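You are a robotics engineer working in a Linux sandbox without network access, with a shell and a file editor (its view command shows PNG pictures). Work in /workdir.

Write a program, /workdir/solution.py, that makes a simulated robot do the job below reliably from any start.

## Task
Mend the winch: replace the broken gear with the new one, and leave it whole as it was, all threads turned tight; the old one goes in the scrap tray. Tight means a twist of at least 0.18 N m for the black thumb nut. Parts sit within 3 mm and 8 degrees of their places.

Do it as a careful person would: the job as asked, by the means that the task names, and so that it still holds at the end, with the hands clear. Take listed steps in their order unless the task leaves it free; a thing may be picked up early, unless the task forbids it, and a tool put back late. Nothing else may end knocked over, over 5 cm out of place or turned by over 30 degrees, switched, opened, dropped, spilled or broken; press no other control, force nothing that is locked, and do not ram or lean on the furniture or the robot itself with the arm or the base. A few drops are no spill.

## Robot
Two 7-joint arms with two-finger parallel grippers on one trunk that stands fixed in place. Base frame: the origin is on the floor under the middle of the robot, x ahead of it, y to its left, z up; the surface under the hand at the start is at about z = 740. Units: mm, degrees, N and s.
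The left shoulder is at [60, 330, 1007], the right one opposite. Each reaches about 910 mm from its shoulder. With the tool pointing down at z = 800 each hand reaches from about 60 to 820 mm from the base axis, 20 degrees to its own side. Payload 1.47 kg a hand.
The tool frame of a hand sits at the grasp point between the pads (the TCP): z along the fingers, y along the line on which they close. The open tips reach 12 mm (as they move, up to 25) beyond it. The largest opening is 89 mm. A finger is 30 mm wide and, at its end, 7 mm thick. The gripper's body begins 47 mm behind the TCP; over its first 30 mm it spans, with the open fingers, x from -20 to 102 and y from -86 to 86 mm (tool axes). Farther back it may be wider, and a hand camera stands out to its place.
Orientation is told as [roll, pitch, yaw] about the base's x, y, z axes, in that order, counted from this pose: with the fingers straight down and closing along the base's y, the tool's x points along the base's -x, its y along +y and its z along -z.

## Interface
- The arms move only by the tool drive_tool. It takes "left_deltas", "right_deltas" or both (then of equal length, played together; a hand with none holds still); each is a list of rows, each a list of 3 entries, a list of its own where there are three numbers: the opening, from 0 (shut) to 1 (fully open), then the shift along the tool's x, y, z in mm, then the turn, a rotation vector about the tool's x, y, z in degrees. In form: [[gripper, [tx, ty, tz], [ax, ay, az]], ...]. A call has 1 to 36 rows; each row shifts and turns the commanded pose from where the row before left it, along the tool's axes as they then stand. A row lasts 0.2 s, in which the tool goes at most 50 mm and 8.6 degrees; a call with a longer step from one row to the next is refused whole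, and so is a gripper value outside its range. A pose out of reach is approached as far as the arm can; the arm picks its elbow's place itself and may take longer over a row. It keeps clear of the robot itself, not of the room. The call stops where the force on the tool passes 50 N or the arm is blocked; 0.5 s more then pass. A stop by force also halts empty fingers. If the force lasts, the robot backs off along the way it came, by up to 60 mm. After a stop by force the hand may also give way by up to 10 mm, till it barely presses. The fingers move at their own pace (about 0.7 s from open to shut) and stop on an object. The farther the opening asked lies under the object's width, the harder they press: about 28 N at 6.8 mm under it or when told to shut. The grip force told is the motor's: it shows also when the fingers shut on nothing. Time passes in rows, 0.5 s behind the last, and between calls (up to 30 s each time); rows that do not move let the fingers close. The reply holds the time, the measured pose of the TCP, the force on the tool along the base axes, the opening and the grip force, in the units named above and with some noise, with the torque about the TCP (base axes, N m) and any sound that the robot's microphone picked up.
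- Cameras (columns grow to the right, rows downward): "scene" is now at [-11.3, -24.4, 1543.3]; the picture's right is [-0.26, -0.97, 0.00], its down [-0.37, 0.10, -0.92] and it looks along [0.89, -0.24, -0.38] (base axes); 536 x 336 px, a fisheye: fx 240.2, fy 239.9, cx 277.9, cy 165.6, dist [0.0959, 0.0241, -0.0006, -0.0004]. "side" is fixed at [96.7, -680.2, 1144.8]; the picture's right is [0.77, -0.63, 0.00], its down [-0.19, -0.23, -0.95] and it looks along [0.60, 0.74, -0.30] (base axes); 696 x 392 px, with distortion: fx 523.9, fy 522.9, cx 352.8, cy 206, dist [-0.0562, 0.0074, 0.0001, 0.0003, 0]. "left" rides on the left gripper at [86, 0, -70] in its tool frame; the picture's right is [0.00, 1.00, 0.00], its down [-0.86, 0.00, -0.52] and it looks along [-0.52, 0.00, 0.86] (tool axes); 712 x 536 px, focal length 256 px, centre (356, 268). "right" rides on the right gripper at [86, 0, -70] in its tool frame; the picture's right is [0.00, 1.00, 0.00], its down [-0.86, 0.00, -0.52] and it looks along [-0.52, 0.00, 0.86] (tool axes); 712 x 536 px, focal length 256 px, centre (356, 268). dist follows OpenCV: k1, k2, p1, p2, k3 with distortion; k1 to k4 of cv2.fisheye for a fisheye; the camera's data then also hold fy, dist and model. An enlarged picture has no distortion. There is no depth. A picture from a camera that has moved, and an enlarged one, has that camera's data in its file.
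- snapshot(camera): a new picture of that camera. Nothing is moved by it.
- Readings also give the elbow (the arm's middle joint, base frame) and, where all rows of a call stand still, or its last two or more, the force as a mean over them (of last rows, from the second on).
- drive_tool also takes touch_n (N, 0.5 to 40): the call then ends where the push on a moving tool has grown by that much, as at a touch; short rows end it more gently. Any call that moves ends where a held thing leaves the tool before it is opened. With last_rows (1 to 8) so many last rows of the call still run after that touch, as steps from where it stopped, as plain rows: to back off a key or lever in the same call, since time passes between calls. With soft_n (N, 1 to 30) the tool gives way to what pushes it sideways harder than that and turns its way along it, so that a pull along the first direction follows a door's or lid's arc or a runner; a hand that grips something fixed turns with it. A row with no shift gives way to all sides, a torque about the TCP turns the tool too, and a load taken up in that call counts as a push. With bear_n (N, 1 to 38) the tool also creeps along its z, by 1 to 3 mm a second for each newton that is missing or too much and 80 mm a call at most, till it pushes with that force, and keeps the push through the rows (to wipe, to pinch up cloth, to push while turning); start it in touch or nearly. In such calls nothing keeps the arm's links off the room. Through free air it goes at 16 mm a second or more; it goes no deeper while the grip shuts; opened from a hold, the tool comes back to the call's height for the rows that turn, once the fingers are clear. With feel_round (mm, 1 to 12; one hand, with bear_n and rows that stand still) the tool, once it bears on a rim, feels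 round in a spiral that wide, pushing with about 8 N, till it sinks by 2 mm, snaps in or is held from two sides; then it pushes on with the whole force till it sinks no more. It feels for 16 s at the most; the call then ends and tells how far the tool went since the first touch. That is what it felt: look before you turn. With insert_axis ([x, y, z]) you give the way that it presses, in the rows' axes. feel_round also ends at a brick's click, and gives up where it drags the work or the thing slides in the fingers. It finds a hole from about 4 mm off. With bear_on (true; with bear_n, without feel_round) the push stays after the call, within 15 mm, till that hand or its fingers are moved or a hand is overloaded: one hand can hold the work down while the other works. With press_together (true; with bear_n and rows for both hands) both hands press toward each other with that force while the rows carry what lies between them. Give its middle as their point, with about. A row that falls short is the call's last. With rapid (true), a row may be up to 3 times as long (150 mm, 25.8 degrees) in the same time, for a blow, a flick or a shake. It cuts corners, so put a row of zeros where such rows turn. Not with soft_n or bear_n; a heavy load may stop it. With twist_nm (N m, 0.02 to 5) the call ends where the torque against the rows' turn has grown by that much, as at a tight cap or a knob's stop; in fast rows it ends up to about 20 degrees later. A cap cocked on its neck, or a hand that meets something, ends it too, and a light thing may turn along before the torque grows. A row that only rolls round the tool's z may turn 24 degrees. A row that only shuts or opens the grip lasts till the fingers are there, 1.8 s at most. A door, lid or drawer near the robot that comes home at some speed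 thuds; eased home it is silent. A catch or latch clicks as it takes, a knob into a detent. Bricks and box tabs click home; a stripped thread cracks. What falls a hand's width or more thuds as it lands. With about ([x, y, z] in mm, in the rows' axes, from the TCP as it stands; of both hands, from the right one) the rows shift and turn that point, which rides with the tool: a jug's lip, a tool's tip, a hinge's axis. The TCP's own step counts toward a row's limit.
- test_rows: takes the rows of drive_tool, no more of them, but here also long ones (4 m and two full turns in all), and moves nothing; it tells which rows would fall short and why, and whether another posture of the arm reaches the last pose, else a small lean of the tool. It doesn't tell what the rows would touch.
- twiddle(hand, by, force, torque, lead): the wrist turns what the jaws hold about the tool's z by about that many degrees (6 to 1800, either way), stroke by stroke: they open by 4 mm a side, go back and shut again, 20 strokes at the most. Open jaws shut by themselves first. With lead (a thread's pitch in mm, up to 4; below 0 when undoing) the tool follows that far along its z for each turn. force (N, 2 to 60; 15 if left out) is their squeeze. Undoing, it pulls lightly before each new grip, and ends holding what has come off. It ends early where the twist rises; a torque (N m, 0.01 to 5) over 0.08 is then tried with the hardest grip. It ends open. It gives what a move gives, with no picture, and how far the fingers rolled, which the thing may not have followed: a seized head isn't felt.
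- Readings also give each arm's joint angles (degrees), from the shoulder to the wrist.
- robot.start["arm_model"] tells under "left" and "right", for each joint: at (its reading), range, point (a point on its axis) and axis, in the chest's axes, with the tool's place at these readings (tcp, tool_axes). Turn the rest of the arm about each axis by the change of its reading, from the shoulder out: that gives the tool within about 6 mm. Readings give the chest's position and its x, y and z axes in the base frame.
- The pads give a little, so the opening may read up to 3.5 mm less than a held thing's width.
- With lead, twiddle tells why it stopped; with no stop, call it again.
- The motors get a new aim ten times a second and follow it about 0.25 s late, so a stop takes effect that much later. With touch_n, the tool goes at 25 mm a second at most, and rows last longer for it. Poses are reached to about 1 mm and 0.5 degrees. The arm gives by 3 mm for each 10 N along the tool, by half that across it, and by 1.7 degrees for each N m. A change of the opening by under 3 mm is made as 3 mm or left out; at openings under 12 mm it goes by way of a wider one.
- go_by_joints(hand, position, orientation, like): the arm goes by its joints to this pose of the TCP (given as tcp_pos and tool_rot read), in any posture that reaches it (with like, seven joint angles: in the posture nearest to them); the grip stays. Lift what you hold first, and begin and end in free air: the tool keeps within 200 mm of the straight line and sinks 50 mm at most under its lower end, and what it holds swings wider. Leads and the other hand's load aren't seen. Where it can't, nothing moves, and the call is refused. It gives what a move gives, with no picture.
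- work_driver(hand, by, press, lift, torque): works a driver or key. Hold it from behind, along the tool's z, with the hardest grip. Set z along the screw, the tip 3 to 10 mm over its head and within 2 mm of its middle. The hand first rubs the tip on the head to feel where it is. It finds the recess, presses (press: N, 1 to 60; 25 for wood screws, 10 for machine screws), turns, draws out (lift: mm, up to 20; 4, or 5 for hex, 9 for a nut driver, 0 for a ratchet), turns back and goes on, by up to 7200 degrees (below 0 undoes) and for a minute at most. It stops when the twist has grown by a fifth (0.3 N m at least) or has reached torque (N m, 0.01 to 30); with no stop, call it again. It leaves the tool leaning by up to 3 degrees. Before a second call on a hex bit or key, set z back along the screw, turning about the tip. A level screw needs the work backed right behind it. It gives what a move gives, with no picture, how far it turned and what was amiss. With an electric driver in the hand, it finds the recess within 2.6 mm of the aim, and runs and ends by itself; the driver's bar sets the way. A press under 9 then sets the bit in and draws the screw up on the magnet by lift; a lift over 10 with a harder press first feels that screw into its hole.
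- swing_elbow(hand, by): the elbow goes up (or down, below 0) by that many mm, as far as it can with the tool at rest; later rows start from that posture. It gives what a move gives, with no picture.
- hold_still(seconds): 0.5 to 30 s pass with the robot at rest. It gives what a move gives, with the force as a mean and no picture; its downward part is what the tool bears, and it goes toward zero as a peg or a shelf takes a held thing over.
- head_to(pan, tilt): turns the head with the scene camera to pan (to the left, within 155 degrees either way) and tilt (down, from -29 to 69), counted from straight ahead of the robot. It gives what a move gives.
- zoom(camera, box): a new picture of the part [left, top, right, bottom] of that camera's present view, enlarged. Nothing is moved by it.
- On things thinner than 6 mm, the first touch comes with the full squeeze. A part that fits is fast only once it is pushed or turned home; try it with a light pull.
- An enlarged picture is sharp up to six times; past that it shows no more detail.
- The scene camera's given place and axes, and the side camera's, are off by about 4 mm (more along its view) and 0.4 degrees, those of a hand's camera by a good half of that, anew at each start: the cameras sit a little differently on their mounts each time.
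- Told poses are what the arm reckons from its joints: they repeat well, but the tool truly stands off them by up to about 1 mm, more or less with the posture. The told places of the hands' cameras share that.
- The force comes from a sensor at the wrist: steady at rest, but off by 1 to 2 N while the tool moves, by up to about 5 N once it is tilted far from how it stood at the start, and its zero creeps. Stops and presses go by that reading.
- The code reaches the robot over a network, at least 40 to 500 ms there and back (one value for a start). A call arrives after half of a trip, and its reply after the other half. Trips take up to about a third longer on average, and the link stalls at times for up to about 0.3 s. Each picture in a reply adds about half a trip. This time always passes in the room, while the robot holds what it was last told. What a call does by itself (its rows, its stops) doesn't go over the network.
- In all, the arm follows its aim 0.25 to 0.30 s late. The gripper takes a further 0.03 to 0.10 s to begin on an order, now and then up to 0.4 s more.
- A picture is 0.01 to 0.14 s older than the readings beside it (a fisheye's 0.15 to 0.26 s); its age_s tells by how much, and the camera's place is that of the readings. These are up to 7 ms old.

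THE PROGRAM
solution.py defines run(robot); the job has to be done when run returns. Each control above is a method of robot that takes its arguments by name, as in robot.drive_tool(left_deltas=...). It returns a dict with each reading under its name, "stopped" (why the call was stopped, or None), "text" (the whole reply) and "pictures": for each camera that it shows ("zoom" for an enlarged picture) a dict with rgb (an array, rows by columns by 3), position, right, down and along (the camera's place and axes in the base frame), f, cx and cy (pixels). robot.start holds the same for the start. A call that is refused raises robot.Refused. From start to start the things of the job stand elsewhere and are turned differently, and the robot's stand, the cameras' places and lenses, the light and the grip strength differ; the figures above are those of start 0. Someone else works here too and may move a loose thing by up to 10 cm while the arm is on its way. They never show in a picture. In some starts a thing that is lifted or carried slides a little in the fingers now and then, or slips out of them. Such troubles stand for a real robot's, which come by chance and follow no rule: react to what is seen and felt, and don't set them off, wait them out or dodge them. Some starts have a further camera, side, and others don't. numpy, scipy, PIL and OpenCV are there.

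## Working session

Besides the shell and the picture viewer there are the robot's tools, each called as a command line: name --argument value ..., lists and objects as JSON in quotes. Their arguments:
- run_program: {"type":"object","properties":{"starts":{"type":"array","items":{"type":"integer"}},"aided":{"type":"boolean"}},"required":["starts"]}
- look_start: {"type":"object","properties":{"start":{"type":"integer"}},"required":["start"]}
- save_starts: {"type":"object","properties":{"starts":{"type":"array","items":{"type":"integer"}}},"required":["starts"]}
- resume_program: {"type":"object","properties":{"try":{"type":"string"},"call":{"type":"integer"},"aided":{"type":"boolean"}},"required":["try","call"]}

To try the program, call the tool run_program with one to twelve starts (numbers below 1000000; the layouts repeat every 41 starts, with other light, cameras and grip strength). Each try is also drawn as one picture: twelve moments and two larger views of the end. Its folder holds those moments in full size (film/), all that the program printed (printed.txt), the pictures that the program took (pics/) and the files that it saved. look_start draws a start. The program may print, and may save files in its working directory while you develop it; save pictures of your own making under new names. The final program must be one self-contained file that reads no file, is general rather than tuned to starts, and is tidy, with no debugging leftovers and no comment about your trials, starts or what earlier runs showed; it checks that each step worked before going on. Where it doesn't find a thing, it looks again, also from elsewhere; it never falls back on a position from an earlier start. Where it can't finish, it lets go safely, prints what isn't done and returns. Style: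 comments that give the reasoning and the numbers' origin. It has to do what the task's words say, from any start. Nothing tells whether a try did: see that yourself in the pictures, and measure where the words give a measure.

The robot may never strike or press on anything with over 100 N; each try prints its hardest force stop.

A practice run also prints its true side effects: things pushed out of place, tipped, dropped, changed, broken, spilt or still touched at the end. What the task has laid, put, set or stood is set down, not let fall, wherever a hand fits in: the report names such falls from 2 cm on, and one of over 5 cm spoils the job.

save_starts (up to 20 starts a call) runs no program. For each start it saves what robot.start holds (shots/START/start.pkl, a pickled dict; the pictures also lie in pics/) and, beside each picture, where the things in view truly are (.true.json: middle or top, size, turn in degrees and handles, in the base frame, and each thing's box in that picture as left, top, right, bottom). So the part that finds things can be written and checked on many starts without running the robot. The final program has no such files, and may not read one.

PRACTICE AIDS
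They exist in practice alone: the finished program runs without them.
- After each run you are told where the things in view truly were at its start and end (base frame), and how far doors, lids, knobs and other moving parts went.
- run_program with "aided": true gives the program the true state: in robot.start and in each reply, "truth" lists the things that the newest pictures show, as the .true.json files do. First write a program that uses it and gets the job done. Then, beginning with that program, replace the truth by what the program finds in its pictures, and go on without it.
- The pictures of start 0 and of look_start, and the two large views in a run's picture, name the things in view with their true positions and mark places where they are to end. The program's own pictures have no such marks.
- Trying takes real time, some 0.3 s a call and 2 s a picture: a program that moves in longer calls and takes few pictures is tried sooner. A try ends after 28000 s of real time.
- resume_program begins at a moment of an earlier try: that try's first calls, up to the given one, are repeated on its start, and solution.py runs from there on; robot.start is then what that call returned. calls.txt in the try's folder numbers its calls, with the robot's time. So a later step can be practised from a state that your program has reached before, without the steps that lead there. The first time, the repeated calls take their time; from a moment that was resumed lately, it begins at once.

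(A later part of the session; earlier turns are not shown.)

```bash
cd /workdir; cat src/c_vision.py
```

```text
# ------------------------------------------------------------------------------------------
# Seeing
# ------------------------------------------------------------------------------------------

# Hue and saturation, with room for colour casts and shade. The table is a greyish blue.
COLOURS = {"red": (-22, 11, 0.45, 1), "orange": (12, 34, 0.68, 1), "wood": (20, 54, 0.22, 0.75),
           "green": (80, 165, 0.33, 1), "blue": (185, 240, 0.3, 1),
           "pale": (0, 360, 0, 0.35), "black": (0, 360, 0, 0.6)}


def has_colour(rgb, colour):
    rgb = rgb + 20 * (colour == "black")  # in the darkest pixels the saturation is mere noise
    hue, strength, _ = cv2.split(cv2.cvtColor(np.ascontiguousarray(rgb), cv2.COLOR_RGB2HSV))
    hue_from, hue_to, least, most = COLOURS[colour]
    return ((hue - hue_from) % 360 <= hue_to - hue_from) & (least <= strength) & (strength <= most)


def is_border(inner, outer, colour):
    """Whether a step from the inner to the outer pixels can be the rim of a thing this colour."""
    if colour == "black":
        differs = inner.max(2) < 0.75 * outer.max(2)
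    elif colour == "pale":
        differs = inner.min(2) > 1.25 * outer.min(2)
    else:
        differs = ~has_colour(outer, colour)
    return has_colour(inner, colour) & differs


def sample(image, pixels, beyond=0):
    return cv2.remap(image, pixels.astype(np.float32), None, cv2.INTER_LINEAR,
                     borderMode=cv2.BORDER_CONSTANT, borderValue=beyond)


class View:
    """A picture of a hand camera, with the camera's pose and what the gripper hides."""

    def __init__(self, picture, mount, opening):
        self.rgb = cv2.GaussianBlur(picture["rgb"].astype(np.float32), (0, 0), 0.7)
        self.focal = picture["f"]
        self.centre = np.array([picture["cx"], picture["cy"]]) - 0.5  # as an array index
        told = np.eye(4)
        told[:3] = np.column_stack([picture[key] for key in ("right", "down", "along", "position")])
        self.tool = told @ inv(TOLD_MOUNT)  # steadier than the reading of the TCP
        self.camera = self.tool @ mount
        self.hidden = self.cover(gripper(opening, margin=1.0), inv(mount))

    def pixels(self, points):
        """Where points in the camera's frame show."""
        return self.centre + self.focal * points[..., :2] / np.maximum(points[..., 2:], 1)

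    def on_level(self, pixels, height):
        """Where the rays through these pixels meet the level at this height."""
        rays = np.column_stack([(pixels - self.centre) / self.focal, np.ones(len(pixels))])
        rays = rays @ self.camera[:3, :3].T
        eye = self.camera[:3, 3]
        return eye + rays * (height - eye[2]) / np.minimum(rays[:, 2:], -0.05)

    def cover(self, prisms, M):
        """The mask of prisms whose pose in the camera's frame is M."""
        mask = np.zeros(self.rgb.shape[:2], np.uint8)
        for outline, *levels in prisms:
            corners = [np.column_stack([outline, np.full(len(outline), z)]) for z in levels]
            a, b = np.int32(np.round(16 * self.pixels(apply(M, corners))))
            for face in (a, b, *np.stack([a, np.roll(a, 1, 0), np.roll(b, 1, 0), b], 1)):
                cv2.fillPoly(mask, [face], 1, shift=4)
        return mask

    def ignore(self, shape, T):
        self.hidden |= self.cover(shape.prisms, inv(self.camera) @ T)

    def outline(self, shape, M):
        """The shape's points on its visible outline, with their pixels and outward normals."""
        sight = shape.points - inv(M)[:3, 3]
        rim = ((sight * shape.faces_a).sum(1) > 0) != ((sight * shape.faces_b).sum(1) > 0)
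        normals = np.cross(sight, shape.runs)
        normals *= np.sign((normals * (shape.faces_a + shape.faces_b)).sum(1))[:, None]
        normals = (normals @ M[:3, :3].T)[rim, :2]
        normals /= norm(normals, axis=1)[:, None] + 1e-9
        seen = apply(M, shape.points[rim])
        pixels = self.pixels(seen)
        keep = (seen[:, 2] > 20) & (sample(self.hidden, pixels[None], 1)[0] == 0)
        keep &= sample(self.cover(shape.prisms, M), (pixels + 2 * normals)[None])[0] == 0
        return shape.points[rim][keep], pixels[keep], normals[keep]

    def match(self, shape, M, reach):
        """Seeks the picture's edge across the outline, within reach pixels.

        Gives the points that found one, where, their normals, and how many sought one.
        """
        points, pixels, normals = self.outline(shape, M)
        if len(points) == 0:
            return points, pixels, normals, 0
        steps = np.arange(-np.ceil(reach) - 3, np.ceil(reach) + 3.1, 0.5)
        lines = pixels[:, None] + steps[:, None] * normals[:, None]
        rgb, free = sample(self.rgb, lines), sample(self.hidden, lines, 1) == 0
        # Colours are judged 2 px to either side of the edge, clear of its blur.
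        border = is_border(rgb[:, 1:-9], rgb[:, 9:-1], shape.colour)
        slope = norm(rgb[:, 5:-3] - rgb[:, 3:-5], axis=2)
        before, here, after = slope[:, :-2], slope[:, 1:-1], slope[:, 2:]
        offsets = steps[5:-5]
        merit = here * (border & (here >= before) & (here >= after) & free[:, 5:-5])
        best = np.arange(len(points)), (merit / (1 + 2 * (offsets / reach) ** 2)).argmax(1)
        bend = np.maximum(2 * here[best] - before[best] - after[best], 1e-6)
        offset = offsets[best[1]] + 0.25 * (after[best] - before[best]) / bend
        hit = merit[best] > 0
        return points[hit], (pixels + offset[:, None] * normals)[hit], normals[hit], len(points)

    def patches(self, shape, level):
        """Patches of the shape's colour and about its size, as (middle, long axis, length)."""
        if shape.colour == "black":  # how dark black looks depends on the light: try several
            masks = [self.rgb.max(2) < limit for limit in 14 * 1.25 ** np.arange(9)]
        else:
            masks = [has_colour(self.rgb, shape.colour)]
        found = []
        for mask in masks:
            mask = cv2.morphologyEx(np.uint8(mask) & ~self.hidden, cv2.MORPH_OPEN, np.ones((3, 3)))
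            for contour in cv2.findContours(mask, cv2.RETR_EXTERNAL, cv2.CHAIN_APPROX_NONE)[0]:
                rim = self.on_level(contour[:, 0], level)[:, :2]
                middle, sides, angle = cv2.minAreaRect(np.float32(rim))
                fills = cv2.contourArea(np.float32(rim)) / shape.size[:2].prod()
                fresh = all(norm(np.subtract(middle, other[0][:2])) > 6 for other in found)
                if 0.2 < fills < 2.5 and max(sides) < 2 * shape.size.max() and fresh:
                    found.append((np.array([*middle, level]),
                                  angle + 90 * (sides[1] > sides[0]), max(sides)))
        return found


def adjust(pairs, place, spread, reaches):
    """Fits outlines to pictures; gives the unknowns and the share of outline that matches.

    pairs are (view, shape), and place(x) gives each shape's pose in its camera's frame for the
    unknowns x. spread says how far each may plausibly lie from zero (0 fixes it). Edges are
    sought within each of the reaches (mm) in turn.
    """
    spread = np.asarray(spread, float)
    x, free = np.zeros(len(spread)), np.flatnonzero(spread)
    stiffness = spread[free] ** -2

    def misses(x):
        return np.concatenate([
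            ((view.pixels(apply(M, points)) - edges) * normals).sum(1) / tolerance
            for (view, _), M, (points, edges, normals, _, tolerance) in zip(pairs, place(x), matches)])

    for reach in reaches:
        matches = []
        for (view, shape), M in zip(pairs, place(x)):
            span = max(2.0, reach * view.focal / max(norm(apply(M, shape.middle)), 80))
            matches.append((*view.match(shape, M, span), max(0.6, span / 4)))
        miss = misses(x)
        slopes = np.column_stack([(misses(x + 0.01 * e) - miss) / 0.01 for e in np.eye(len(x))[free]])
        step = np.zeros(len(free))
        for softness in (1, 1, 2, 2, 2, 2):  # reweighted, so that wrong edges lose their say
            weights = 0.3 / (1 + (miss + slopes @ step) ** 2) ** softness
            step = -np.linalg.solve(slopes.T @ (weights[:, None] * slopes) + np.diag(stiffness),
                                    slopes.T @ (weights * miss) + stiffness * x[free])
        x[free] += step
    # A few points match anywhere, so an outline counts as at least 30 of them.
    return x, (np.abs(misses(x)) < 2).sum() / max(30, sum(match[3] for match in matches))


def fit(shape, guess, views, spread, reaches=(8, 4, 2, 1)):
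    """The share of matching outline and the pose near the guess; spread is as for nudged."""
    eyes = [inv(view.camera) for view in views]
    x, share = adjust([(view, shape) for view in views],
                      lambda x: [eye @ nudged(guess, x) for eye in eyes], spread, reaches)
    return share, nudged(guess, x)


def best_fit(shape, guesses, views, spread, reaches=(8, 4, 2, 1)):
    """The best fit from any of the guesses; for a gear each is tried at three tooth phases."""
    phases = 120 / shape.teeth * np.arange(3) if shape.teeth else [0]
    fits = [fit(shape, guess @ spin(phase), views, spread, reaches)
            for guess in guesses for phase in phases]
    return max(fits, key=first, default=(0.0, None))


def guesses_from(views, shape, bottom):
    """Upright poses of the shape, with its foot at this height, that its patches suggest."""
    guesses = []
    for view in views:
        for middle, axis, length in view.patches(shape, bottom + shape.middle[2]):
            # Where a long thing is partly hidden, either end of the patch may be its end.
            missing = shape.size[1] - length
            for shift in ([-missing / 2, missing / 2] if missing > 25 else [0]):
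                guesses.append(pose(middle) @ spin(axis - 90) @ pose((0, shift, 0) - shape.middle))
    return guesses


def hole_end(views, T):
    """T or the plate end for end, whichever has the stud's hole where the plate isn't red."""
    def redness(T):
        pixels = [view.pixels(apply(inv(view.camera) @ T, [[(0, 0, 6)]])) for view in views]
        return sum(sample(view.rgb, at)[0, 0] @ (1, -1, 0) for view, at in zip(views, pixels))

    return min(T, T @ pose(2 * PLATE.middle * (0, 1, 0)) @ spin(180), key=redness)
```

```bash
cd /workdir; cat src/d_hand.py src/e_bench.py
```

```text
# ------------------------------------------------------------------------------------------
# One arm
# ------------------------------------------------------------------------------------------

OPEN = 89.0
FULL_REACH = 648.0  # of the stretched arm, as Hand.reach measures it

# "Wind" is the tool's turn about the vertical, counted outwards from the line to the shoulder.
# The last joint has its stop near wind 0; under 25 the elbow swings out to make up for that.
LEAST_WIND, EASY_WIND, MOST_WIND = 25.0, 40.0, 330.0
STROKE = 240.0  # the turn that the nut is given in one grip


class Mishap(Exception):
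    """A step didn't go as it should; the text says what was seen or felt."""


class Hand:
    def __init__(self, robot, name):
        self.robot, self.name, self.reading = robot, name, robot.start
        self.side = 1 if name == "left" else -1
        self.shoulder = np.array([60, 330 * self.side, 1007])
        self.stroke = (EASY_WIND + STROKE, EASY_WIND)[::self.side]  # clockwise, from above
        self.mount, self.opening = TOLD_MOUNT, OPEN
        self.tool = self.measured()  # carried on by the rows, and set right by each picture
        self.held = self.hold = None  # the part in the fingers, and the tool's pose in its frame
        self.span, self.by_rim = OPEN - PLAY, False  # how wide that part is, and where it is held

    @property
    def width(self):
        return self.reading[f"{self.name}_grip_width"]

    def measured(self):
        T = pose(self.reading[f"{self.name}_tcp_pos"])
        angles = self.reading[f"{self.name}_tool_rot"]
        T[:3, :3] = Rotation.from_euler("xyz", angles, degrees=True).as_matrix()
        return T @ DOWN

    def bearing(self, T):
        return heading(T[:3, 3] - self.shoulder)

    def wind(self, T):
        return (self.side * (heading(T[:3, 1]) - 90 - self.bearing(T)) + 15) % 360 - 15

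    def upright(self, position, wind=EASY_WIND):
        return placed(spin(self.bearing(pose(position)) + self.side * wind) @ DOWN, position)

    def reach(self, T):
        """From the shoulder to the wrist, which is 247 behind the TCP and 76 off its axis."""
        x, y, z = apply(inv(T), self.shoulder)
        return np.hypot(np.hypot(x, y) - 76, z + 247)

    def can_take(self, T):
        """Whether the arm gets to T in its usual posture.

        Leaning outwards, the tool comes in line with the forearm and the wrist flips over, and
        with the arm drawn in it does so early. So it may only lean far to the side.
        """
        lean, reach = tilt(T @ DOWN), self.reach(T)
        aside = abs((heading(T[:3, 2]) - self.bearing(T) + 180) % 360 - 180)
        safe = 45 < aside < 110 if lean > 45 else lean < 10 or aside > 45 or reach > 450
        return safe and reach <= FULL_REACH and LEAST_WIND < self.wind(T) < MOST_WIND

    def within_reach(self, T):
        inwards = spin(self.bearing(T))[:3, 0] * -5
        for _ in range(100):
            if self.reach(T) > FULL_REACH - 12:
                T = pose(inwards) @ T
        return T

    def view(self, picture):
        return View(picture, self.mount, self.width)

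    def look(self, enlarged):
        """A picture, and if asked an enlarged one of the fingertips and what lies under them."""
        picture = self.robot.snapshot(camera=self.name)["pictures"][self.name]
        views = [self.view(picture)]
        if enlarged:
            frame = np.tile(views[0].centre, 2) + picture["f"] * np.array([-0.52, -0.38, 0.52, 0.4])
            reply = self.robot.zoom(camera=self.name, box=frame.round().astype(int).tolist())
            views.append(self.view(reply["pictures"]["zoom"]))
        self.tool = views[0].tool
        return views

    def line(self, A, B, step):
        """Poses from A to B, a row apart. The wrist turns the way that avoids its stop."""
        yaw = self.side * (self.wind(B) - self.wind(A)) + self.bearing(B) - self.bearing(A)
        shift, rest = B[:3, 3] - A[:3, 3], turn_between(spin(yaw) @ A, B)
        count = 1 + int(max(norm(shift) / step, (abs(yaw) + norm(rest)) / 8))
        return [placed(spin(s * yaw) @ A @ pose(turn=s * rest), A[:3, 3] + s * shift)
                for s in np.arange(1, count + 1) / count]

    def follow(self, aims, **options):
        """Drives through these poses, one a row; gives why it stopped early, if it did."""
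        rows = [[self.opening / OPEN, apply(inv(A), B[:3, 3]).round(4).tolist(),
                 turn_between(A, B).round(4).tolist()] for A, B in zip([self.tool] + aims, aims)]
        for at in range(0, len(rows), 36):
            deltas = {f"{self.name}_deltas": rows[at:at + 36]}
            self.reading = self.robot.drive_tool(**deltas, **options)
            if self.reading["stopped"]:
                break
        stopped, measured = self.reading["stopped"], self.measured()
        if stopped and "touch_n" in options and "row's line" in stopped:
            way = change_between(self.tool, aims[-1])  # a touch leaves the aim on its line
            gone = change_between(self.tool, measured)[:3] @ way[:3] / (way[:3] @ way[:3] + 1e-9)
            self.tool = nudged(self.tool, np.clip(gone, 0, 1) * way)
        elif stopped or "bear_n" in options or norm((measured - aims[-1])[:3, 3]) > 3:
            self.tool = measured
        else:
            self.tool = aims[-1]  # better than the reading, which has some noise
        if self.held and self.width < self.span - 8:
            part, self.held = self.held, None
            raise Mishap(f"the {part.name} has left the fingers")
        return stopped

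    def travel(self, *targets):
        """Goes through free air, gently if it carries something, and comes to rest."""
        aims = [self.tool]
        for T in targets:
            aims += self.line(aims[-1], T, 20 if self.held else 35)
        stopped = self.follow(aims[1:] + aims[-1:])
        if stopped or norm((self.tool - aims[-1])[:3, 3]) > 25:
            raise Mishap(f"the {self.name} arm didn't arrive: {stopped or 'it fell short'}")

    def raise_elbow(self):
        """An elbow that has drifted sideways shortens the reach and comes near the wall."""
        upper_arm = self.reading[f"{self.name}_elbow"] - self.shoulder
        if abs(upper_arm @ spin(self.bearing(self.tool))[:3, 1]) > 60:
            self.reading = self.robot.swing_elbow(hand=self.name, by=200)

    def feel(self, target, force=8.0, step=4.0):
        """Goes straight towards the target; tells whether it touched something first."""
        aims = self.line(self.tool, target, step)
        return bool(self.follow(aims + 2 * aims[-1:], touch_n=force))

    def feel_for_hole(self):
        """Bears down lightly and lets the tool spiral till what it holds sinks."""
        down = -UP @ self.tool[:3, :3]
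        self.follow([self.tool], bear_n=6, feel_round=4, insert_axis=down.tolist())

    def grip(self, opening):
        self.opening = opening
        self.follow([self.tool])

    def open(self):
        self.grip(self.span + PLAY)

    def close(self):
        self.grip(0)
        if not -7 < self.width - self.span < 2:  # the pads give 3.5 mm, and teeth may be missing
            raise Mishap(f"the fingers closed to {self.width:.0f} mm, not to {self.span:.0f}")

    def roll(self, wind, lead=0.0, **options):
        """Rolls the upright tool to this wind, along a right-hand thread of this pitch."""
        angle = self.side * (self.wind(self.tool) - wind)  # clockwise, seen from above
        half = 1 + int(abs(angle) / 47.9)
        aims = [self.tool @ spin(angle * row / half / 2) for row in range(2 * half + 1)]
        # Only a pure roll may be that quick, so the whole lead comes in one row, halfway.
        later = [raised(T, -lead * angle / 360) for T in aims[half:]]
        return self.follow(aims[1:half + 1] + later, **options)

    def tighten(self, torque):
        """Turns on in short strokes and lets go; tells whether the twist rose to the torque."""
        self.reading = self.robot.twiddle(hand=self.name, by=200, lead=THREAD_PITCH, torque=torque)
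        self.tool, self.opening = self.measured(), self.width
        return "rose to the torque asked for" in self.reading["text"]


# ------------------------------------------------------------------------------------------
# What stands where on the table, and how a hand gets at it
# ------------------------------------------------------------------------------------------

# The share of an outline that has to match for a thing to count as found, and as still being
# where it is expected, though neighbours may hide it in part. Wrong fits match about a quarter.
GOOD_SHARE, FAIR_SHARE = 0.55, 0.38
# The broken gear lacks a fifth of its outline, and many a dark patch is a little like the nut.
FOUND_SHARE = {PLATE: GOOD_SHARE, NEW_GEAR: GOOD_SHARE, OLD_GEAR: 0.8 * GOOD_SHARE, NUT: 0.75}
HIGH_CARRY, LOW_CARRY = STUD_TOP + 14, 42.0  # a carried foot clears the stud, or the tray's rim
INFEASIBLE = 100.0

# A part that has turned over is righted on the table. The hand takes it leaning back as far as
# its body allows, and lays it down leaning forward as far as its camera allows.
LOW_LEAN, TIP_LEAN = 62.0, 25.0


def cheapest(plans):
    """The rest of the plan that begins with the least cost, or None if none is feasible."""
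    cost, *plan = min(plans, key=first, default=(np.inf,))
    return plan if cost < INFEASIBLE else None


class Bench:
    def __init__(self):
        self.winch = None
        self.mesh = 0.0  # the turn at which a gear's teeth fall between its neighbours'
        self.where = {}  # the last known poses of the parts, the tray and the leaflet

    def seat(self, part):
        return raised(self.winch, part.seat)

    def on_stud(self, T):
        return norm((T - self.winch)[:2, 3]) < 2.5 and tilt(T) < 4

    def is_near(self, T):
        """Whether T is in the winch's part of the table; the next table has red and green things."""
        return norm((T - self.winch)[:2, 3]) < 520

    def in_winch(self, part, T):
        """Whether the part's middle would lie inside the winch's posts or motor."""
        return FITTINGS.distance(apply(inv(self.winch) @ T, [part.middle])) < 3

    def floor(self, point):
        """The height over the table of what a part at this point lies on."""
        if BOARD.distance(apply(inv(self.winch), [point]) * (1, 1, 0)) <= 0:
            return BOARD_TOP
        return TRAY_FLOOR if TRAY in self.where and self.in_tray(point) else 0

    def in_tray(self, point):
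        """The middle of a gear that lies on the tray's floor is 15 mm high."""
        return (np.abs(apply(inv(self.where[TRAY]), point)) < (45, 55, 22)).all()

    def obstacles(self, but=None):
        fixed = [(BOARD, self.winch), (FITTINGS, self.winch),
                 (DRUM, self.winch @ DRUM_PLACE), (PINION, self.winch @ PINION_PLACE)]
        return fixed + [(TRAY_WALLS if shape is TRAY else shape, T)
                        for shape, T in self.where.items() if shape is not but]

    def gaps(self, points, but=None):
        """The room between the points and each obstacle, less 2 mm sideways for what isn't exact."""
        return np.array([shape.distance(apply(inv(T), points), margin=2)
                         for shape, T in self.obstacles(but)])

    # Seeing

    def see_winch(self, views):
        """The arm's errors change with its posture, so the board is placed anew from each."""
        share, T = fit(BOARD, self.winch, views[:1], (1, 1, 0.5, 0, 0, 0.3), (4, 2, 1))
        if share > GOOD_SHARE:
            self.where.update({part: T @ inv(self.winch) @ there
                               for part, there in self.where.items() if self.on_stud(there)})
            self.winch = T

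    def see_leaflet(self, views):
        """The leaflet stands behind the winch. It is in the way, and it shows the parts too."""
        guesses = [pose(self.winch[:3, 3] + (x, y, 0), (0, 0, yaw)) @ LEAFLET_LEAN
                   for x, y, yaw in grid((110, 190), (-130, 0, 130), (-10, 10))]
        share, T = best_fit(LEAFLET, guesses, views, (80, 120, 0, 0, 0, 15), (80, 60, 40, 20, 10, 5))
        if share > 0.4:
            self.where[LEAFLET] = T

    def mask(self, views):
        if LEAFLET in self.where:
            for view in views:
                view.ignore(LEAFLET, self.where[LEAFLET])
        return views

    def see_on_table(self, shape, views):
        """Seeks the shape on the free table, anywhere in the views; tells whether it is there."""
        guesses = guesses_from(views, shape, TABLE)
        guesses += [self.where[shape]] if shape in self.where else []
        fits = [best_fit(shape, [T], views, (20, 20, 0, 0, 0, 20), (25, 12, 8, 8)) for T in guesses]
        for share, T in sorted(fits, key=first, reverse=True):
            free = BOARD.distance(apply(inv(self.winch) @ T, shape.points) * (1, 1, 0)) > 0
            if share > GOOD_SHARE and free and self.is_near(T):
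                self.where[shape] = T
                return True
        return False

    def see_again(self, part, views):
        """Places a part exactly, near its last known pose. What bears it fixes its height."""
        T, spread = self.where[part], (5, 5, 0, 0, 0, 10)
        if self.on_stud(T):
            T = placed(T, (*self.winch[:2, 3], T[2, 3]))
            spread = (0, 0, 3, 0, 0, 0) if part is NUT else (0.5, 0.5, 3, 0.5, 0.5, 5)
        share, T = best_fit(part, [T], views, spread)
        if share < FAIR_SHARE / (2 if part is OLD_GEAR else 1):  # its gap may be all that shows
            raise Mishap(f"the {part.name} isn't where it was")
        self.where[part] = T

    def resting_fits(self, part, views, guesses):
        """Fits of a part that lies on the table, the board or the tray's floor, in any way."""
        for level in (0, TRAY_FLOOR, BOARD_TOP):
            for guess in guesses(level):
                middle = apply(guess, part.middle)
                for lean in (0, *part.rests) if self.floor(middle) == level else ():
                    yaws = range(0, 360, 45) if part.round and lean % 180 else [0]
                    starts = [part.resting(guess @ spin(yaw) @ leant(lean),
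                                           (*middle[:2], TABLE + level)) for yaw in yaws]
                    share, T = best_fit(part, starts, views, (10, 10, 4, 0, 0, 20), (12, 8, 4, 2, 1))
                    # The nut looks alike either way up, but its knob then stands 3.8 mm lower.
                    over = part.foot(T) - TABLE - level
                    yield share + 0.15 - abs(over) / 20, share, raised(T, -over)

    def leaning_fits(self, part, views, guesses):
        """Fits of a part that leans on something, at any height and tilt."""
        starts = [T for level in (0, BOARD_TOP, GEAR_SEAT, PLATE_SEAT, STUD_TOP) for T in guesses(level)]
        for _ in range(4 if starts else 0):  # each round can add some 15 degrees of tilt
            share, T = best_fit(part, starts, views, (10,) * 6, (16, 12, 8, 4, 2, 1))
            starts = [T]
            # A wheel has the same outline either way up; the likelier way reaches the floor.
            for T in [T, T @ pose(2 * part.waist) @ leant(180)][:1 + part.round]:
                over = part.foot(T) - TABLE - self.floor(apply(T, part.middle))
                if over > -4 and not self.in_winch(part, T):
                    yield share + 0.05 * (over < 3) - 0.01 * has_turned_over(T), share, T

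    def see_anywhere(self, part, views, point):
        """Seeks a part that may have fallen round the point; gives the share and the pose."""
        @functools.cache
        def guesses(level):
            return [T for T in guesses_from(views, part, TABLE + level)
                    if self.is_near(T) and norm((apply(T, part.middle) - point)[:2]) < 200]

        # Each fit has a merit: its share, and a bonus for a likely way to lie.
        fits = [*self.resting_fits(part, views, guesses), *self.leaning_fits(part, views, guesses)]
        fits = [found for found in fits if not self.in_winch(part, found[2])]
        levels = {part.seat, max(part.seat, STUD_LEDGE), min(part.seat + 8, THREAD_START)}
        on_stud = [raised(self.winch, level) for level in levels]
        share, T = best_fit(part, on_stud, views, (0, 0, 3, 0, 0, 5))
        _, share, T = max(fits + [(share + 0.1, share, T)], key=first)
        return share, hole_end(views, T) if part is PLATE else T

    def see_mesh(self, views):
        """A neighbour that turns by a tooth lets the gear turn back by one; both have a vote."""
        vote = 0j
        for wheel, place, gap_side in ((DRUM, DRUM_PLACE, 90), (PINION, PINION_PLACE, -90)):
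            share, T = best_fit(wheel, [self.winch @ place], views, (0.3, 0.3, 0.3, 0, 0, 8), (3, 2, 1))
            teeth = (turn_between(self.winch, T)[2] - gap_side) * wheel.teeth / 360
            vote -= share * np.exp(-2j * np.pi * teeth)  # a tooth of the gear goes to a gap
        self.mesh = np.angle(vote, deg=True) / NEW_GEAR.teeth

    # Planning

    def free_spots(self, part):
        """Poses on the table in front of the winch; the best are near it, with 70 mm of room."""
        def cost(T):
            room = self.gaps(apply(T, part.points[::5]), but=part).min()
            return norm((T - self.winch)[:2, 3]) + 5 * max(0, 70 - room)

        sideways = range(-160, 161, 40) if part is PLATE else (-190, -150, 150, 190)
        spots = grid((-180, -230, -280), sideways, (0,))  # the middle is left to the plate
        middle = (*self.winch[:2, 3], TABLE)
        return sorted((placed(self.winch, middle + spot) for spot in spots), key=cost)

    def goals(self, part, place):
        if place == "table":
            return part.turned(self.free_spots(part)[0])
        if place == "tray":
            return part.turned(raised(self.where[TRAY], TRAY_FLOOR))
        if part is NUT:
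            return part.turned(raised(self.winch, THREAD_START))
        turns = self.mesh + 360 / part.teeth * np.arange(part.teeth) if part.teeth else [0]
        return [self.seat(part) @ spin(turn) for turn in turns]

    def is_at(self, part, place):
        T = self.where[part]
        if place == "table":
            room = BOARD.distance(apply(inv(self.winch) @ T, part.points))
            return room > 20 and abs(T[2, 3] - TABLE) < 2 and tilt(T) < 3
        if place == "tray":
            return self.in_tray(apply(T, part.middle))
        off = change_between(self.goals(part, place)[0], T)
        return self.on_stud(T) and off[2] < 2 and (part.round or abs(off[5]) < 2)

    def lifted(self, part, T):
        """The part's pose T, raised to the height at which it is carried there."""
        middle = apply(inv(self.winch) @ T, [part.middle]) * (1, 1, 0)
        carry = HIGH_CARRY if BOARD.distance(middle) < part.size[1] / 2 + 30 else LOW_CARRY
        return raised(T, max(0, TABLE + carry - part.foot(T)))

    def way(self, A, B):
        """Long moves go along a lane in front of the board, clear of leaflet and gears."""
        if self.winch is None or norm((A - B)[:2, 3]) < 60:
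            return [B]
        lane = self.winch[0, 3] - 115, np.inf, np.inf
        return [placed(T, np.minimum(T[:3, 3], lane)) for T in (A, B)] + [B]

    def cost(self, hand, part, T, hold, shut=False):
        """How awkward it is to hold the part at T: stretched, wound up, leaning or cramped."""
        tool = T @ hold
        if not hand.can_take(tool):
            return np.inf
        wind = hand.wind(tool)
        reach = max(hand.reach(tool), hand.reach(self.lifted(part, T) @ hold))
        points = apply(tool, hand_points(0 if shut else part.span(T) + PLAY))
        gaps = np.append(self.gaps(points, but=part), points[:, 2].min() - TABLE)
        return (reach / 200 + max(0, reach - 625) / 4 + 30 * max(0, reach - FULL_REACH)
                + max((EASY_WIND - wind) / 10, (wind - EASY_WIND) / 60) + tilt(tool @ DOWN) / 6
                + np.maximum(0, 12 - gaps).sum() / 3 + 100 * max(0, 0.5 - gaps.min()))

    def easiest(self, hand, part, poses, hold):
        return min(((self.cost(hand, part, T, hold), T) for T in poses), key=first)

    def plan(self, hands, part, place):
        """The easiest (hand, the tool's pose at the part) for taking it to the place, or None."""
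        if has_turned_over(self.where[part]):
            return self.plan_tipping(hands, part) if part.round and place == "table" else None
        starts, goals = part.turned(self.where[part]), self.goals(part, place)
        leans = (0, 6, -6, 12, -12, 18, 24, -24) if part.round else (0, 8, -8)
        if part is NUT and (place == "winch" or self.on_stud(starts[0])):
            leans = (0,)  # it is turned by rolling the tool
        plans = []
        for hand in hands:
            for hold in part.holds(leans):
                cost, start = self.easiest(hand, part, starts, hold)
                if cost < INFEASIBLE:
                    cost += self.easiest(hand, part, goals, hold)[0]
                    cost += abs(hold[1, 3] - part.middle[1]) / 10  # it hangs best by its middle
                    plans.append((cost, hand, start @ hold))
        return cheapest(plans)

    def tipped(self, hand, part, hold):
        """The cost and the pose at which a part held by its rim is laid down, nearer to upright."""
        top = inv(hold)[:, 2]  # in the tool's axes
        held = np.degrees(np.arccos(np.clip(-top[2], -1, 1)))
        # From under 70 degrees either part drops upright. Short of that it is laid on a rest.
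        lean = min(held, TIP_LEAN)
        more_to_do = held - lean > 70
        if more_to_do:
            lean = min(lean, max(held - rest for rest in part.rests if held - rest < lean + 5))
        turn = leant(-lean) @ spin(180 * (top[0] < 0.1)) @ DOWN @ inv(hold)
        options = []
        for spot in self.free_spots(part)[:4]:
            for yaw in range(0, 360, 15):
                T = part.resting(spin(yaw) @ turn, spot[:3, 3])
                cost = self.cost(hand, part, raised(T, 5), hold)
                if more_to_do and cost < INFEASIBLE:  # then it had better lie ready for a low grip
                    low = inv(T) @ part.by_rim(T, yaw, LOW_LEAN)
                    cost += min(self.cost(hand, part, T, low), INFEASIBLE / 2)
                options.append((cost, T))
        return min(options, key=first)

    def plan_tipping(self, hands, part):
        """As plan, for the grip that does most to right a part that has turned over.

        A low grip from the side of its top gives it a quarter turn; a grip from above serves to
        lay it ready for that.
        """
        T, plans = self.where[part], []
        yaw = heading(-T[:3, 2])
        grips = [(yaw, LOW_LEAN), (yaw, 0), (yaw + 180, 0)]
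        if tilt(T) > 170:
            grips = grid(range(0, 360, 30), (LOW_LEAN, 0))
        for hand in hands:
            for yaw, lean in grips:
                hold = inv(T) @ part.by_rim(T, yaw, lean)
                cost = self.cost(hand, part, T, hold)
                if cost < INFEASIBLE:
                    cost += self.tipped(hand, part, hold)[0] - lean / 2
                    plans.append((cost, hand, T @ hold))
        return cheapest(plans)

    def plan_drag(self, hands, part):
        """The (hand, pose of its shut fingers on the part, shift) that draws it free, or None."""
        T = self.where[part]
        points, middle = apply(raised(T, 2), part.points), apply(T, part.middle)

        def merit(way):
            """Room on the way counts, then the way to the free table; a plate is pulled over."""
            room = sum(np.minimum(self.gaps(points[::5] + s * way, but=part), 20).sum()
                       for s in (12, 40))
            return room - norm(middle + way - free) + 100 * (part is PLATE) * abs(way @ T[:3, 2])

        free = self.free_spots(part)[0][:3, 3]
        way = max(((self.winch @ spin(yaw))[:3, 0] for yaw in range(0, 360, 45)), key=merit)
        top = points[norm((points - middle)[:, :2], axis=1) < 16, 2].max() + fingertip(0)
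        plans = []
        for hand in hands:
            for wind, ahead in grid(range(40, 330, 15), (0, 6, 12)):  # it may lie half under a gear
                tool = hand.upright((*middle[:2], top) + ahead * way, wind)
                cost = self.cost(hand, part, T, inv(T) @ tool, shut=True)
                plans.append((cost + ahead, hand, tool, 40 * way))
        return cheapest(plans)

    def upright_near(self, hand, point, wind):
        """An upright pose at the point, or short of it, within reach and clear of everything."""
        T = hand.within_reach(hand.upright(point, wind))
        while self.gaps(apply(T, hand_points(OPEN))).min() < 33:
            T = pose((-20, 0, 0)) @ T
        return T

    def lookout(self, hand, point, wind):
        """A pose from which the hand's camera sees this point of the table."""
        return self.upright_near(hand, (point[0], point[1], TABLE + 160), wind)
```

```bash
cd /workdir; cat src/f_job.py
```

```text
# ------------------------------------------------------------------------------------------
# The job
# ------------------------------------------------------------------------------------------

ATTEMPTS = 12  # at one step
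HOVER = 80.0  # an open hand looks at a part from this far over its grip
STROKE_LEAD = THREAD_PITCH * STROKE / 360


class DeadEnd(Exception):
    """Trying again won't help."""


class Job:
    def __init__(self, robot):
        self.robot, self.bench = robot, Bench()
        self.hands = [Hand(robot, "left"), Hand(robot, "right")]
        self.hand = self.hands[0]  # the one at work
        self.parked = set()
        self.tried = []  # where this step's part lay at each attempt

    # Getting about

    def travel(self, hand, target):
        stops = [target]
        if hand.by_rim and abs(hand.wind(target) - hand.wind(hand.tool)) > 20:
            # The wrist is wound upright: leaning as far as such grips need, it might flip over.
            stops = [self.bench.upright_near(hand, T[:3, 3], hand.wind(T))
                     for T in (hand.tool, target)] + stops
        for T in stops:
            hand.travel(*self.bench.way(hand.tool, T))

    def park(self, hand):
        """High up at its own side; nearer to the shoulder the elbow would swing out."""
        if hand not in self.parked:
            self.travel(hand, hand.upright((480, 350 * hand.side, 1130)))
            self.parked.add(hand)

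    def go(self, hand, target):
        """Takes a hand that is clear of the work to the target, with the other out of the way."""
        for other in self.hands:
            if other is not hand:
                self.park(other)
        self.hand = hand
        self.parked.discard(hand)
        hand.raise_elbow()
        self.travel(hand, target)
        hand.raise_elbow()

    def withdraw(self, hand):
        """Straight up till the open fingers are off the part, then on to where the camera sees it."""
        hand.feel(raised(hand.tool, 25), force=20)
        hand.travel(hand.within_reach(raised(hand.tool, HOVER - 25)))

    def look(self, enlarged=True):
        views = self.bench.mask(self.hand.look(enlarged))
        if norm((self.hand.tool - self.bench.winch)[:2, 3]) < 100:
            self.bench.see_winch(views)
        return views

    # Finding things

    def overviews(self):
        """Pictures of the whole table: those of the start, then others from high up."""
        for hand in self.hands:
            yield hand.view(self.robot.start["pictures"][hand.name])
        for hand in self.hands:
            for x, y in ((520, 60), (480, 330), (360, 120)):
                self.go(hand, hand.upright((x, y * hand.side, 1070)))
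                yield hand.look(enlarged=False)[0]

    def calibrate(self, hand):
        """Finds how the camera truly sits on the hand, from the winch seen at three winds.

        An error of the mount turns with the wrist while the winch stays, which tells them apart.
        """
        bench, views = self.bench, []
        for wind in (EASY_WIND, 95, 150):
            self.go(hand, bench.lookout(hand, apply(bench.winch, BOARD.middle) - (30, 0, 0), wind))
            views += hand.look(enlarged=False)
        pairs = [(view, shape) for view in views for shape in (BOARD, PLATE)]

        def place(x):
            mount, winch = nudged(TOLD_MOUNT, x[:6]), nudged(bench.winch, x[6:])
            return [inv(view.tool @ mount) @ raised(winch, PLATE_SEAT * (shape is PLATE))
                    for view, shape in pairs]

        # The mount's spread is the one that the robot's description gives.
        x, share = adjust(pairs, place, (3, 3, 3, 0.3, 0.3, 0.3, 10, 10, 0, 0, 0, 3), (15, 8, 4, 2, 1, 1))
        if share > GOOD_SHARE:
            hand.mount, winch = nudged(TOLD_MOUNT, x[:6]), nudged(bench.winch, x[6:])
            bench.winch = raised(hole_end(views, raised(winch, PLATE_SEAT)), -PLATE_SEAT)
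        return share > GOOD_SHARE

    def survey(self):
        bench = self.bench
        for view in self.overviews():
            guesses = [raised(T, -PLATE_SEAT) for T in guesses_from([view], PLATE, TABLE + PLATE_SEAT)]
            share, winch = best_fit(BOARD, guesses, [view], (30, 30, 0, 0, 0, 10), (30, 15, 8, 4, 2))
            if share > 0.45:  # less than later on, since the camera isn't calibrated yet
                bench.winch = winch
                if all(self.calibrate(hand) for hand in self.hands):
                    break
        else:
            raise DeadEnd("the winch wasn't found")
        views = [hand.view(self.robot.start["pictures"][hand.name]) for hand in self.hands]
        bench.see_leaflet(views)
        bench.mask(views)
        bench.where.update({part: bench.seat(part) for part in (OLD_GEAR, PLATE, NUT)})
        if not bench.see_on_table(TRAY, views):
            self.seek_tray(bench.winch[:3, 3])
        if not bench.see_on_table(NEW_GEAR, views):
            self.seek(NEW_GEAR, bench.winch[:3, 3])

    def places(self, point):
        """Where to seek a thing: first at the point, then all over the table."""
        others = self.bench.winch[:3, 3] + grid((-220, -40, 120), (-340, -170, 0, 170, 340), (0,))
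        return [point, *sorted(others, key=lambda other: norm((other - point)[:2]))]

    def two_views(self, place):
        """Of the nearer hand, though the one at work is preferred."""
        hand = min(self.hands, key=lambda h: norm(place - h.shoulder) - 60 * (h is self.hand))
        views = []
        for wind in (EASY_WIND, 110):
            self.go(hand, self.bench.lookout(hand, place, wind))
            views += self.look(enlarged=False)
        return views

    def seek_tray(self, point):
        if not any(self.bench.see_on_table(TRAY, self.two_views(at)) for at in self.places(point)):
            raise DeadEnd("the scrap tray wasn't found")

    def seek(self, part, point):
        best, places = 0.0, self.places(point)
        while places and best < FOUND_SHARE[part]:
            place = places.pop(0)
            share, T = self.bench.see_anywhere(part, self.two_views(place), place)
            if share > best:
                best, found, middle = share, T, apply(T, part.middle)
                if share > FAIR_SHARE and norm((middle - place)[:2]) > 60:
                    places.insert(0, middle)  # a glimpse from afar earns a look from above
        # Its colour vouches even for a poor fit, and the attempts at the part will then shift it.
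        if best < FOUND_SHARE[part] / (1 if part is NUT else 2):
            raise DeadEnd(f"the {part.name} wasn't found")
        self.bench.where[part] = found

    def see_tray(self, views):
        if not self.bench.see_on_table(TRAY, views[:1]):
            raise Mishap("the scrap tray isn't where it was")

    # Taking a part

    def approach(self, hand, part, grasp):
        """Brings the open fingers round the part, and makes sure that it is still there."""
        bench = self.bench
        hold = inv(bench.where[part]) @ grasp

        def aim_anew(see_part):
            views = self.look()
            if see_part:
                bench.see_again(part, views)
            T = bench.where[part]
            # A round part is gripped at the planned wind, however its teeth are found to stand.
            return (T @ spin(turn_between(T @ hold, grasp) @ hold[2, :3]) if part.round else T) @ hold

        hand.span, hand.by_rim = part.span(bench.where[part]), has_turned_over(bench.where[part])
        hand.open()
        self.go(hand, hand.within_reach(raised(grasp, HOVER)))
        grasp = aim_anew(see_part=True)
        hand.travel(raised(grasp, 25))
        touched = hand.feel(grasp)  # at the very end, that is the table: stay 1 mm higher then
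        if touched and (hand.tool - grasp)[2, 3] > 5:
            raise Mishap(f"the fingers met something on their way to the {part.name}")
        grasp = raised(aim_anew(see_part=not bench.on_stud(bench.where[part])), 1.0 * touched)
        if norm((grasp - hand.tool)[:2, 3]) > 3 or hand.feel(grasp):
            raise Mishap(f"the {part.name} isn't between the fingers")

    def take(self, hand, part, grasp):
        bench = self.bench
        self.approach(hand, part, grasp)
        hand.hold = inv(bench.where[part]) @ hand.tool
        if part is NUT and bench.on_stud(bench.where[NUT]):
            self.unscrew(hand)
        else:
            hand.close()
        hand.held = part
        del bench.where[part]

    def lift(self, hand):
        part, start = hand.held, hand.tool
        if hand.feel(self.bench.lifted(part, start @ inv(hand.hold)) @ hand.hold, force=12):
            hand.feel(start)
            hand.held, self.bench.where[part] = None, start @ inv(hand.hold)
            raise Mishap(f"the {part.name} doesn't come away")

    def carry(self, hand, place):
        """Lifts the held part and takes it over the place."""
        bench, part = self.bench, hand.held
        self.lift(hand)
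        goal = bench.easiest(hand, part, bench.goals(part, place), hand.hold)[1]
        self.go(hand, bench.lifted(part, goal) @ hand.hold)

    # Putting it somewhere

    def line_up(self, hand, place):
        """Looks at the part in the fingers, where it may have slid, and at the place.

        Gives the part's pose at the place that takes the least turn.
        """
        bench, part, views = self.bench, hand.held, self.look()
        # Between black fingers so little of the nut's outline shows that only its height is told.
        spread = (0.3, 0.3, 3, 0, 0, 0) if part is NUT else (3,) * 6
        share, T = best_fit(part, [hand.tool @ inv(hand.hold)], views, spread)
        if share > FAIR_SHARE:
            hand.hold = inv(T) @ hand.tool
        elif place != "table":
            raise Mishap(f"the {part.name} can't be made out in the fingers")
        if place == "tray":
            self.see_tray(views)
        elif place == "winch" and part.teeth:
            bench.see_mesh(views)
        goal = min(bench.goals(part, place), key=lambda T: norm(turn_between(hand.tool, T @ hand.hold)))
        if place != "table" and bench.cost(hand, part, goal, hand.hold) > INFEASIBLE:
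            raise Mishap(f"the {part.name} sits askew in the fingers")
        return goal

    def lower(self, hand, goal):
        """Lowers the held part till it touches; gives how far it then is over the goal."""
        height = (goal @ hand.hold)[2, 3]
        for step in (2.5, 1.0):  # the arm may back off from the first touch by a row's length
            hand.feel(raised(hand.tool, height - 4 - hand.tool[2, 3]), force=4, step=step)
            gap = hand.measured()[2, 3] - height
            if gap < 1.5:
                break
        return gap

    def release(self, hand, goal):
        self.bench.where[hand.held], hand.held = goal, None
        hand.open()
        self.withdraw(hand)

    def set_down(self, hand, place):
        bench, part = self.bench, hand.held
        if hand.by_rim:
            self.lift(hand)
            goal = bench.tipped(hand, part, hand.hold)[1]
        else:
            self.carry(hand, place)
            goal = self.line_up(hand, place)
        self.go(hand, bench.lifted(part, goal) @ hand.hold)
        touched = hand.feel(raised(goal, 10) @ hand.hold, force=4)
        if (touched or self.lower(hand, goal) > 6) and place == "tray":
            raise Mishap(f"the {part.name} touched before it was in the tray")
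        self.release(hand, goal)

    def put_on(self, hand):
        """Slips the held part over the stud, down to its seat; the nut, into its thread."""
        part = hand.held
        for _ in range(3):
            self.carry(hand, "winch")
            if part is NUT:  # once the thread has taken, the nut may only be turned in
                hand.roll(hand.stroke[0])
            # Both corrections are made on the way down, so that no joint has to reverse.
            for height in (STUD_TOP + 6, STUD_TOP + 2):
                goal = self.line_up(hand, "winch")
                hand.feel(raised(goal, TABLE + height - goal[2, 3]) @ hand.hold, force=4)
            if self.sink(hand, goal) and (part is not NUT or self.start_thread(hand)):
                self.release(hand, goal)
                return
        raise Mishap(f"the {part.name} doesn't go onto the stud")

    def sink(self, hand, goal):
        """Lowers the held part to the goal, and works it past whatever stops it early."""
        part, seated = hand.held, 2.0
        # Teeth stop a gear 8 mm over its seat, the pins stop the plate 9 mm over it. Whatever
        # stops a part higher up is the top of the stud or the ledge on its shaft.
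        on_shaft = seated if part is NUT else 12.0
        gap = self.lower(hand, goal)
        for _ in range(2):
            if gap > on_shaft:
                hand.feel_for_hole()
                gap = self.lower(hand, goal)
        play = 2.5 if part.teeth else 0.4  # the turn that teeth or pins allow for
        for steps in (1, -2, 3, -4, 5, -6):
            if seated < gap <= on_shaft:
                hand.feel(raised(hand.tool, 1), force=12)
                hand.feel(self.bench.winch @ spin(steps * play) @ inv(self.bench.winch) @ hand.tool)
                gap = self.lower(hand, goal)
        return gap <= seated

    # The nut

    def comes_away(self, hand):
        """Pulls lightly at what the fingers hold, and goes back if it is fast."""
        start = hand.tool
        if not hand.feel(raised(start, 5), force=3, step=1):
            return True
        hand.travel(start)
        return False

    def unscrew(self, hand):
        end, begin = hand.stroke
        to_go = TABLE + THREAD_START - self.bench.where[NUT][2, 3]
        while to_go > -3:
            hand.open()
            hand.roll(begin)
            hand.close()
            hand.roll(end, THREAD_PITCH)
            to_go -= STROKE_LEAD
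            if to_go < 1.5 and self.comes_away(hand):
                return
        raise Mishap("the thumb nut hasn't come off")

    def start_thread(self, hand):
        """Turns the nut in under a light push; tells whether its thread has taken."""
        hand.travel(raised(hand.tool, -1))
        hand.roll(hand.stroke[1], THREAD_PITCH)
        return not self.comes_away(hand)

    def screw_tight(self):
        bench = self.bench
        if not bench.on_stud(bench.where[NUT]):
            self.bring(NUT, "winch")
        plan = bench.plan(self.hands, NUT, "winch")
        if plan is None:
            raise Mishap("no hand can get at the thumb nut")
        hand, grasp = plan
        self.approach(hand, NUT, grasp)
        begin, end = hand.stroke
        to_go = bench.where[NUT][2, 3] - TABLE - NUT_SEAT
        stopped = False
        while to_go > -1.5 and not stopped:
            hand.roll(begin)
            hand.close()
            stopped = hand.roll(end, THREAD_PITCH, twist_nm=0.12)
            hand.open()
            to_go -= STROKE_LEAD
        hand.roll(np.mean(hand.stroke))
        # 0.18 N m is asked for. The pads slip at about 0.45, and sooner if the grip is weak.
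        tight = hand.tighten(0.3) or hand.tighten(0.24)
        hand.open()
        self.withdraw(hand)
        bench.where[NUT] = bench.seat(NUT)
        views = self.look()
        for part in (NUT, PLATE):
            bench.see_again(part, views)
            if abs(bench.where[part][2, 3] - bench.seat(part)[2, 3]) > 2:
                raise Mishap(f"the {part.name} isn't down on its seat")
        return tight

    # The steps

    def drag(self, part):
        """Draws a part that the fingers can't get round into the open, by pressing on its top."""
        plan = self.bench.plan_drag(self.hands, part)
        if plan is None:
            raise Mishap(f"no hand can get at the {part.name}")
        hand, tool, shift = plan
        hand.grip(0)
        self.go(hand, hand.within_reach(raised(tool, HOVER)))
        hand.travel(raised(tool, 25))
        if hand.feel(raised(tool, -0.8 * part.size[2]), force=3, step=2.5):
            hand.follow(hand.line(hand.tool, pose(shift) @ hand.tool, 4), bear_n=4)
        self.withdraw(hand)
        hand.open()
        self.seek(part, tool[:3, 3])

    def move(self, part, place):
        """Takes the part to the place, or a step towards that, and looks at it there."""
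        bench = self.bench
        # A part that lies awkwardly goes to the free table first, where any grip will do.
        plan = bench.plan(self.hands, part, place)
        if plan is None:
            plan, place = bench.plan(self.hands, part, "table"), "table"
        self.tried.append(apply(bench.where[part], part.middle))
        tries = sum(norm(there - self.tried[-1]) < 8 for there in self.tried)
        if plan is None or (tries % 3 == 0 and not bench.on_stud(bench.where[part])):
            return self.drag(part)
        hand, grasp = plan
        self.take(hand, part, grasp)
        if place == "winch":
            self.put_on(hand)
        else:
            self.set_down(hand, place)
        if hand.by_rim:
            return self.seek(part, hand.tool[:3, 3])
        views = self.look()
        if place == "tray":
            self.see_tray(views)
        bench.see_again(part, views)

    def let_go(self):
        """Lays down what the working hand still holds, and takes it clear of the work."""
        hand = self.hand
        if hand.held:
            self.set_down(hand, "table")
        else:
            hand.grip(hand.opening or min(hand.width + PLAY, OPEN))
            self.withdraw(hand)

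    def persist(self, part, attempt):
        """Makes attempts till one says that it is done. After a mishap the part is sought anew."""
        lost, self.tried = False, []
        for _ in range(ATTEMPTS):
            try:
                if lost:
                    self.let_go()
                    # A part without a known place has fallen from the hand.
                    self.seek(part, self.bench.where.get(part, self.hand.tool)[:3, 3])
                    if part is OLD_GEAR:
                        self.seek_tray(self.bench.where[TRAY][:3, 3])
                    lost = False
                if attempt():
                    return
            except Mishap as mishap:
                print(f"Trying again: {mishap}.")
                lost = True
        raise DeadEnd(f"{ATTEMPTS} attempts with the {part.name} have failed")

    def bring(self, part, place):
        def attempt():
            if not self.bench.is_at(part, place):
                self.move(part, place)
            return self.bench.is_at(part, place)

        self.persist(part, attempt)

    def steps(self):
        return [("find the winch, the new gear and the scrap tray", self.survey),
                ("take the thumb nut off", lambda: self.bring(NUT, "table")),
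                ("take the bridge plate off", lambda: self.bring(PLATE, "table")),
                ("put the broken gear in the scrap tray", lambda: self.bring(OLD_GEAR, "tray")),
                ("fit the new gear", lambda: self.bring(NEW_GEAR, "winch")),
                ("put the bridge plate back", lambda: self.bring(PLATE, "winch")),
                ("put the thumb nut back", lambda: self.bring(NUT, "winch")),
                ("turn the thumb nut tight", lambda: self.persist(NUT, self.screw_tight)),
                ("take the hands clear", lambda: self.park(self.hand))]


def run(robot):
    job = Job(robot)
    to_do = job.steps()
    try:
        while to_do:
            to_do[0][1]()
            print(f"Done: {to_do.pop(0)[0]}.")
    except (DeadEnd, Mishap, robot.Refused) as trouble:
        print(f"Giving up: {trouble}. Not done: {'; '.join(name for name, _ in to_do)}.")
        try:
            job.let_go()
            job.park(job.hand)
        except (Mishap, robot.Refused) as trouble:
            print(f"The hand isn't clear of the work: {trouble}.")
```

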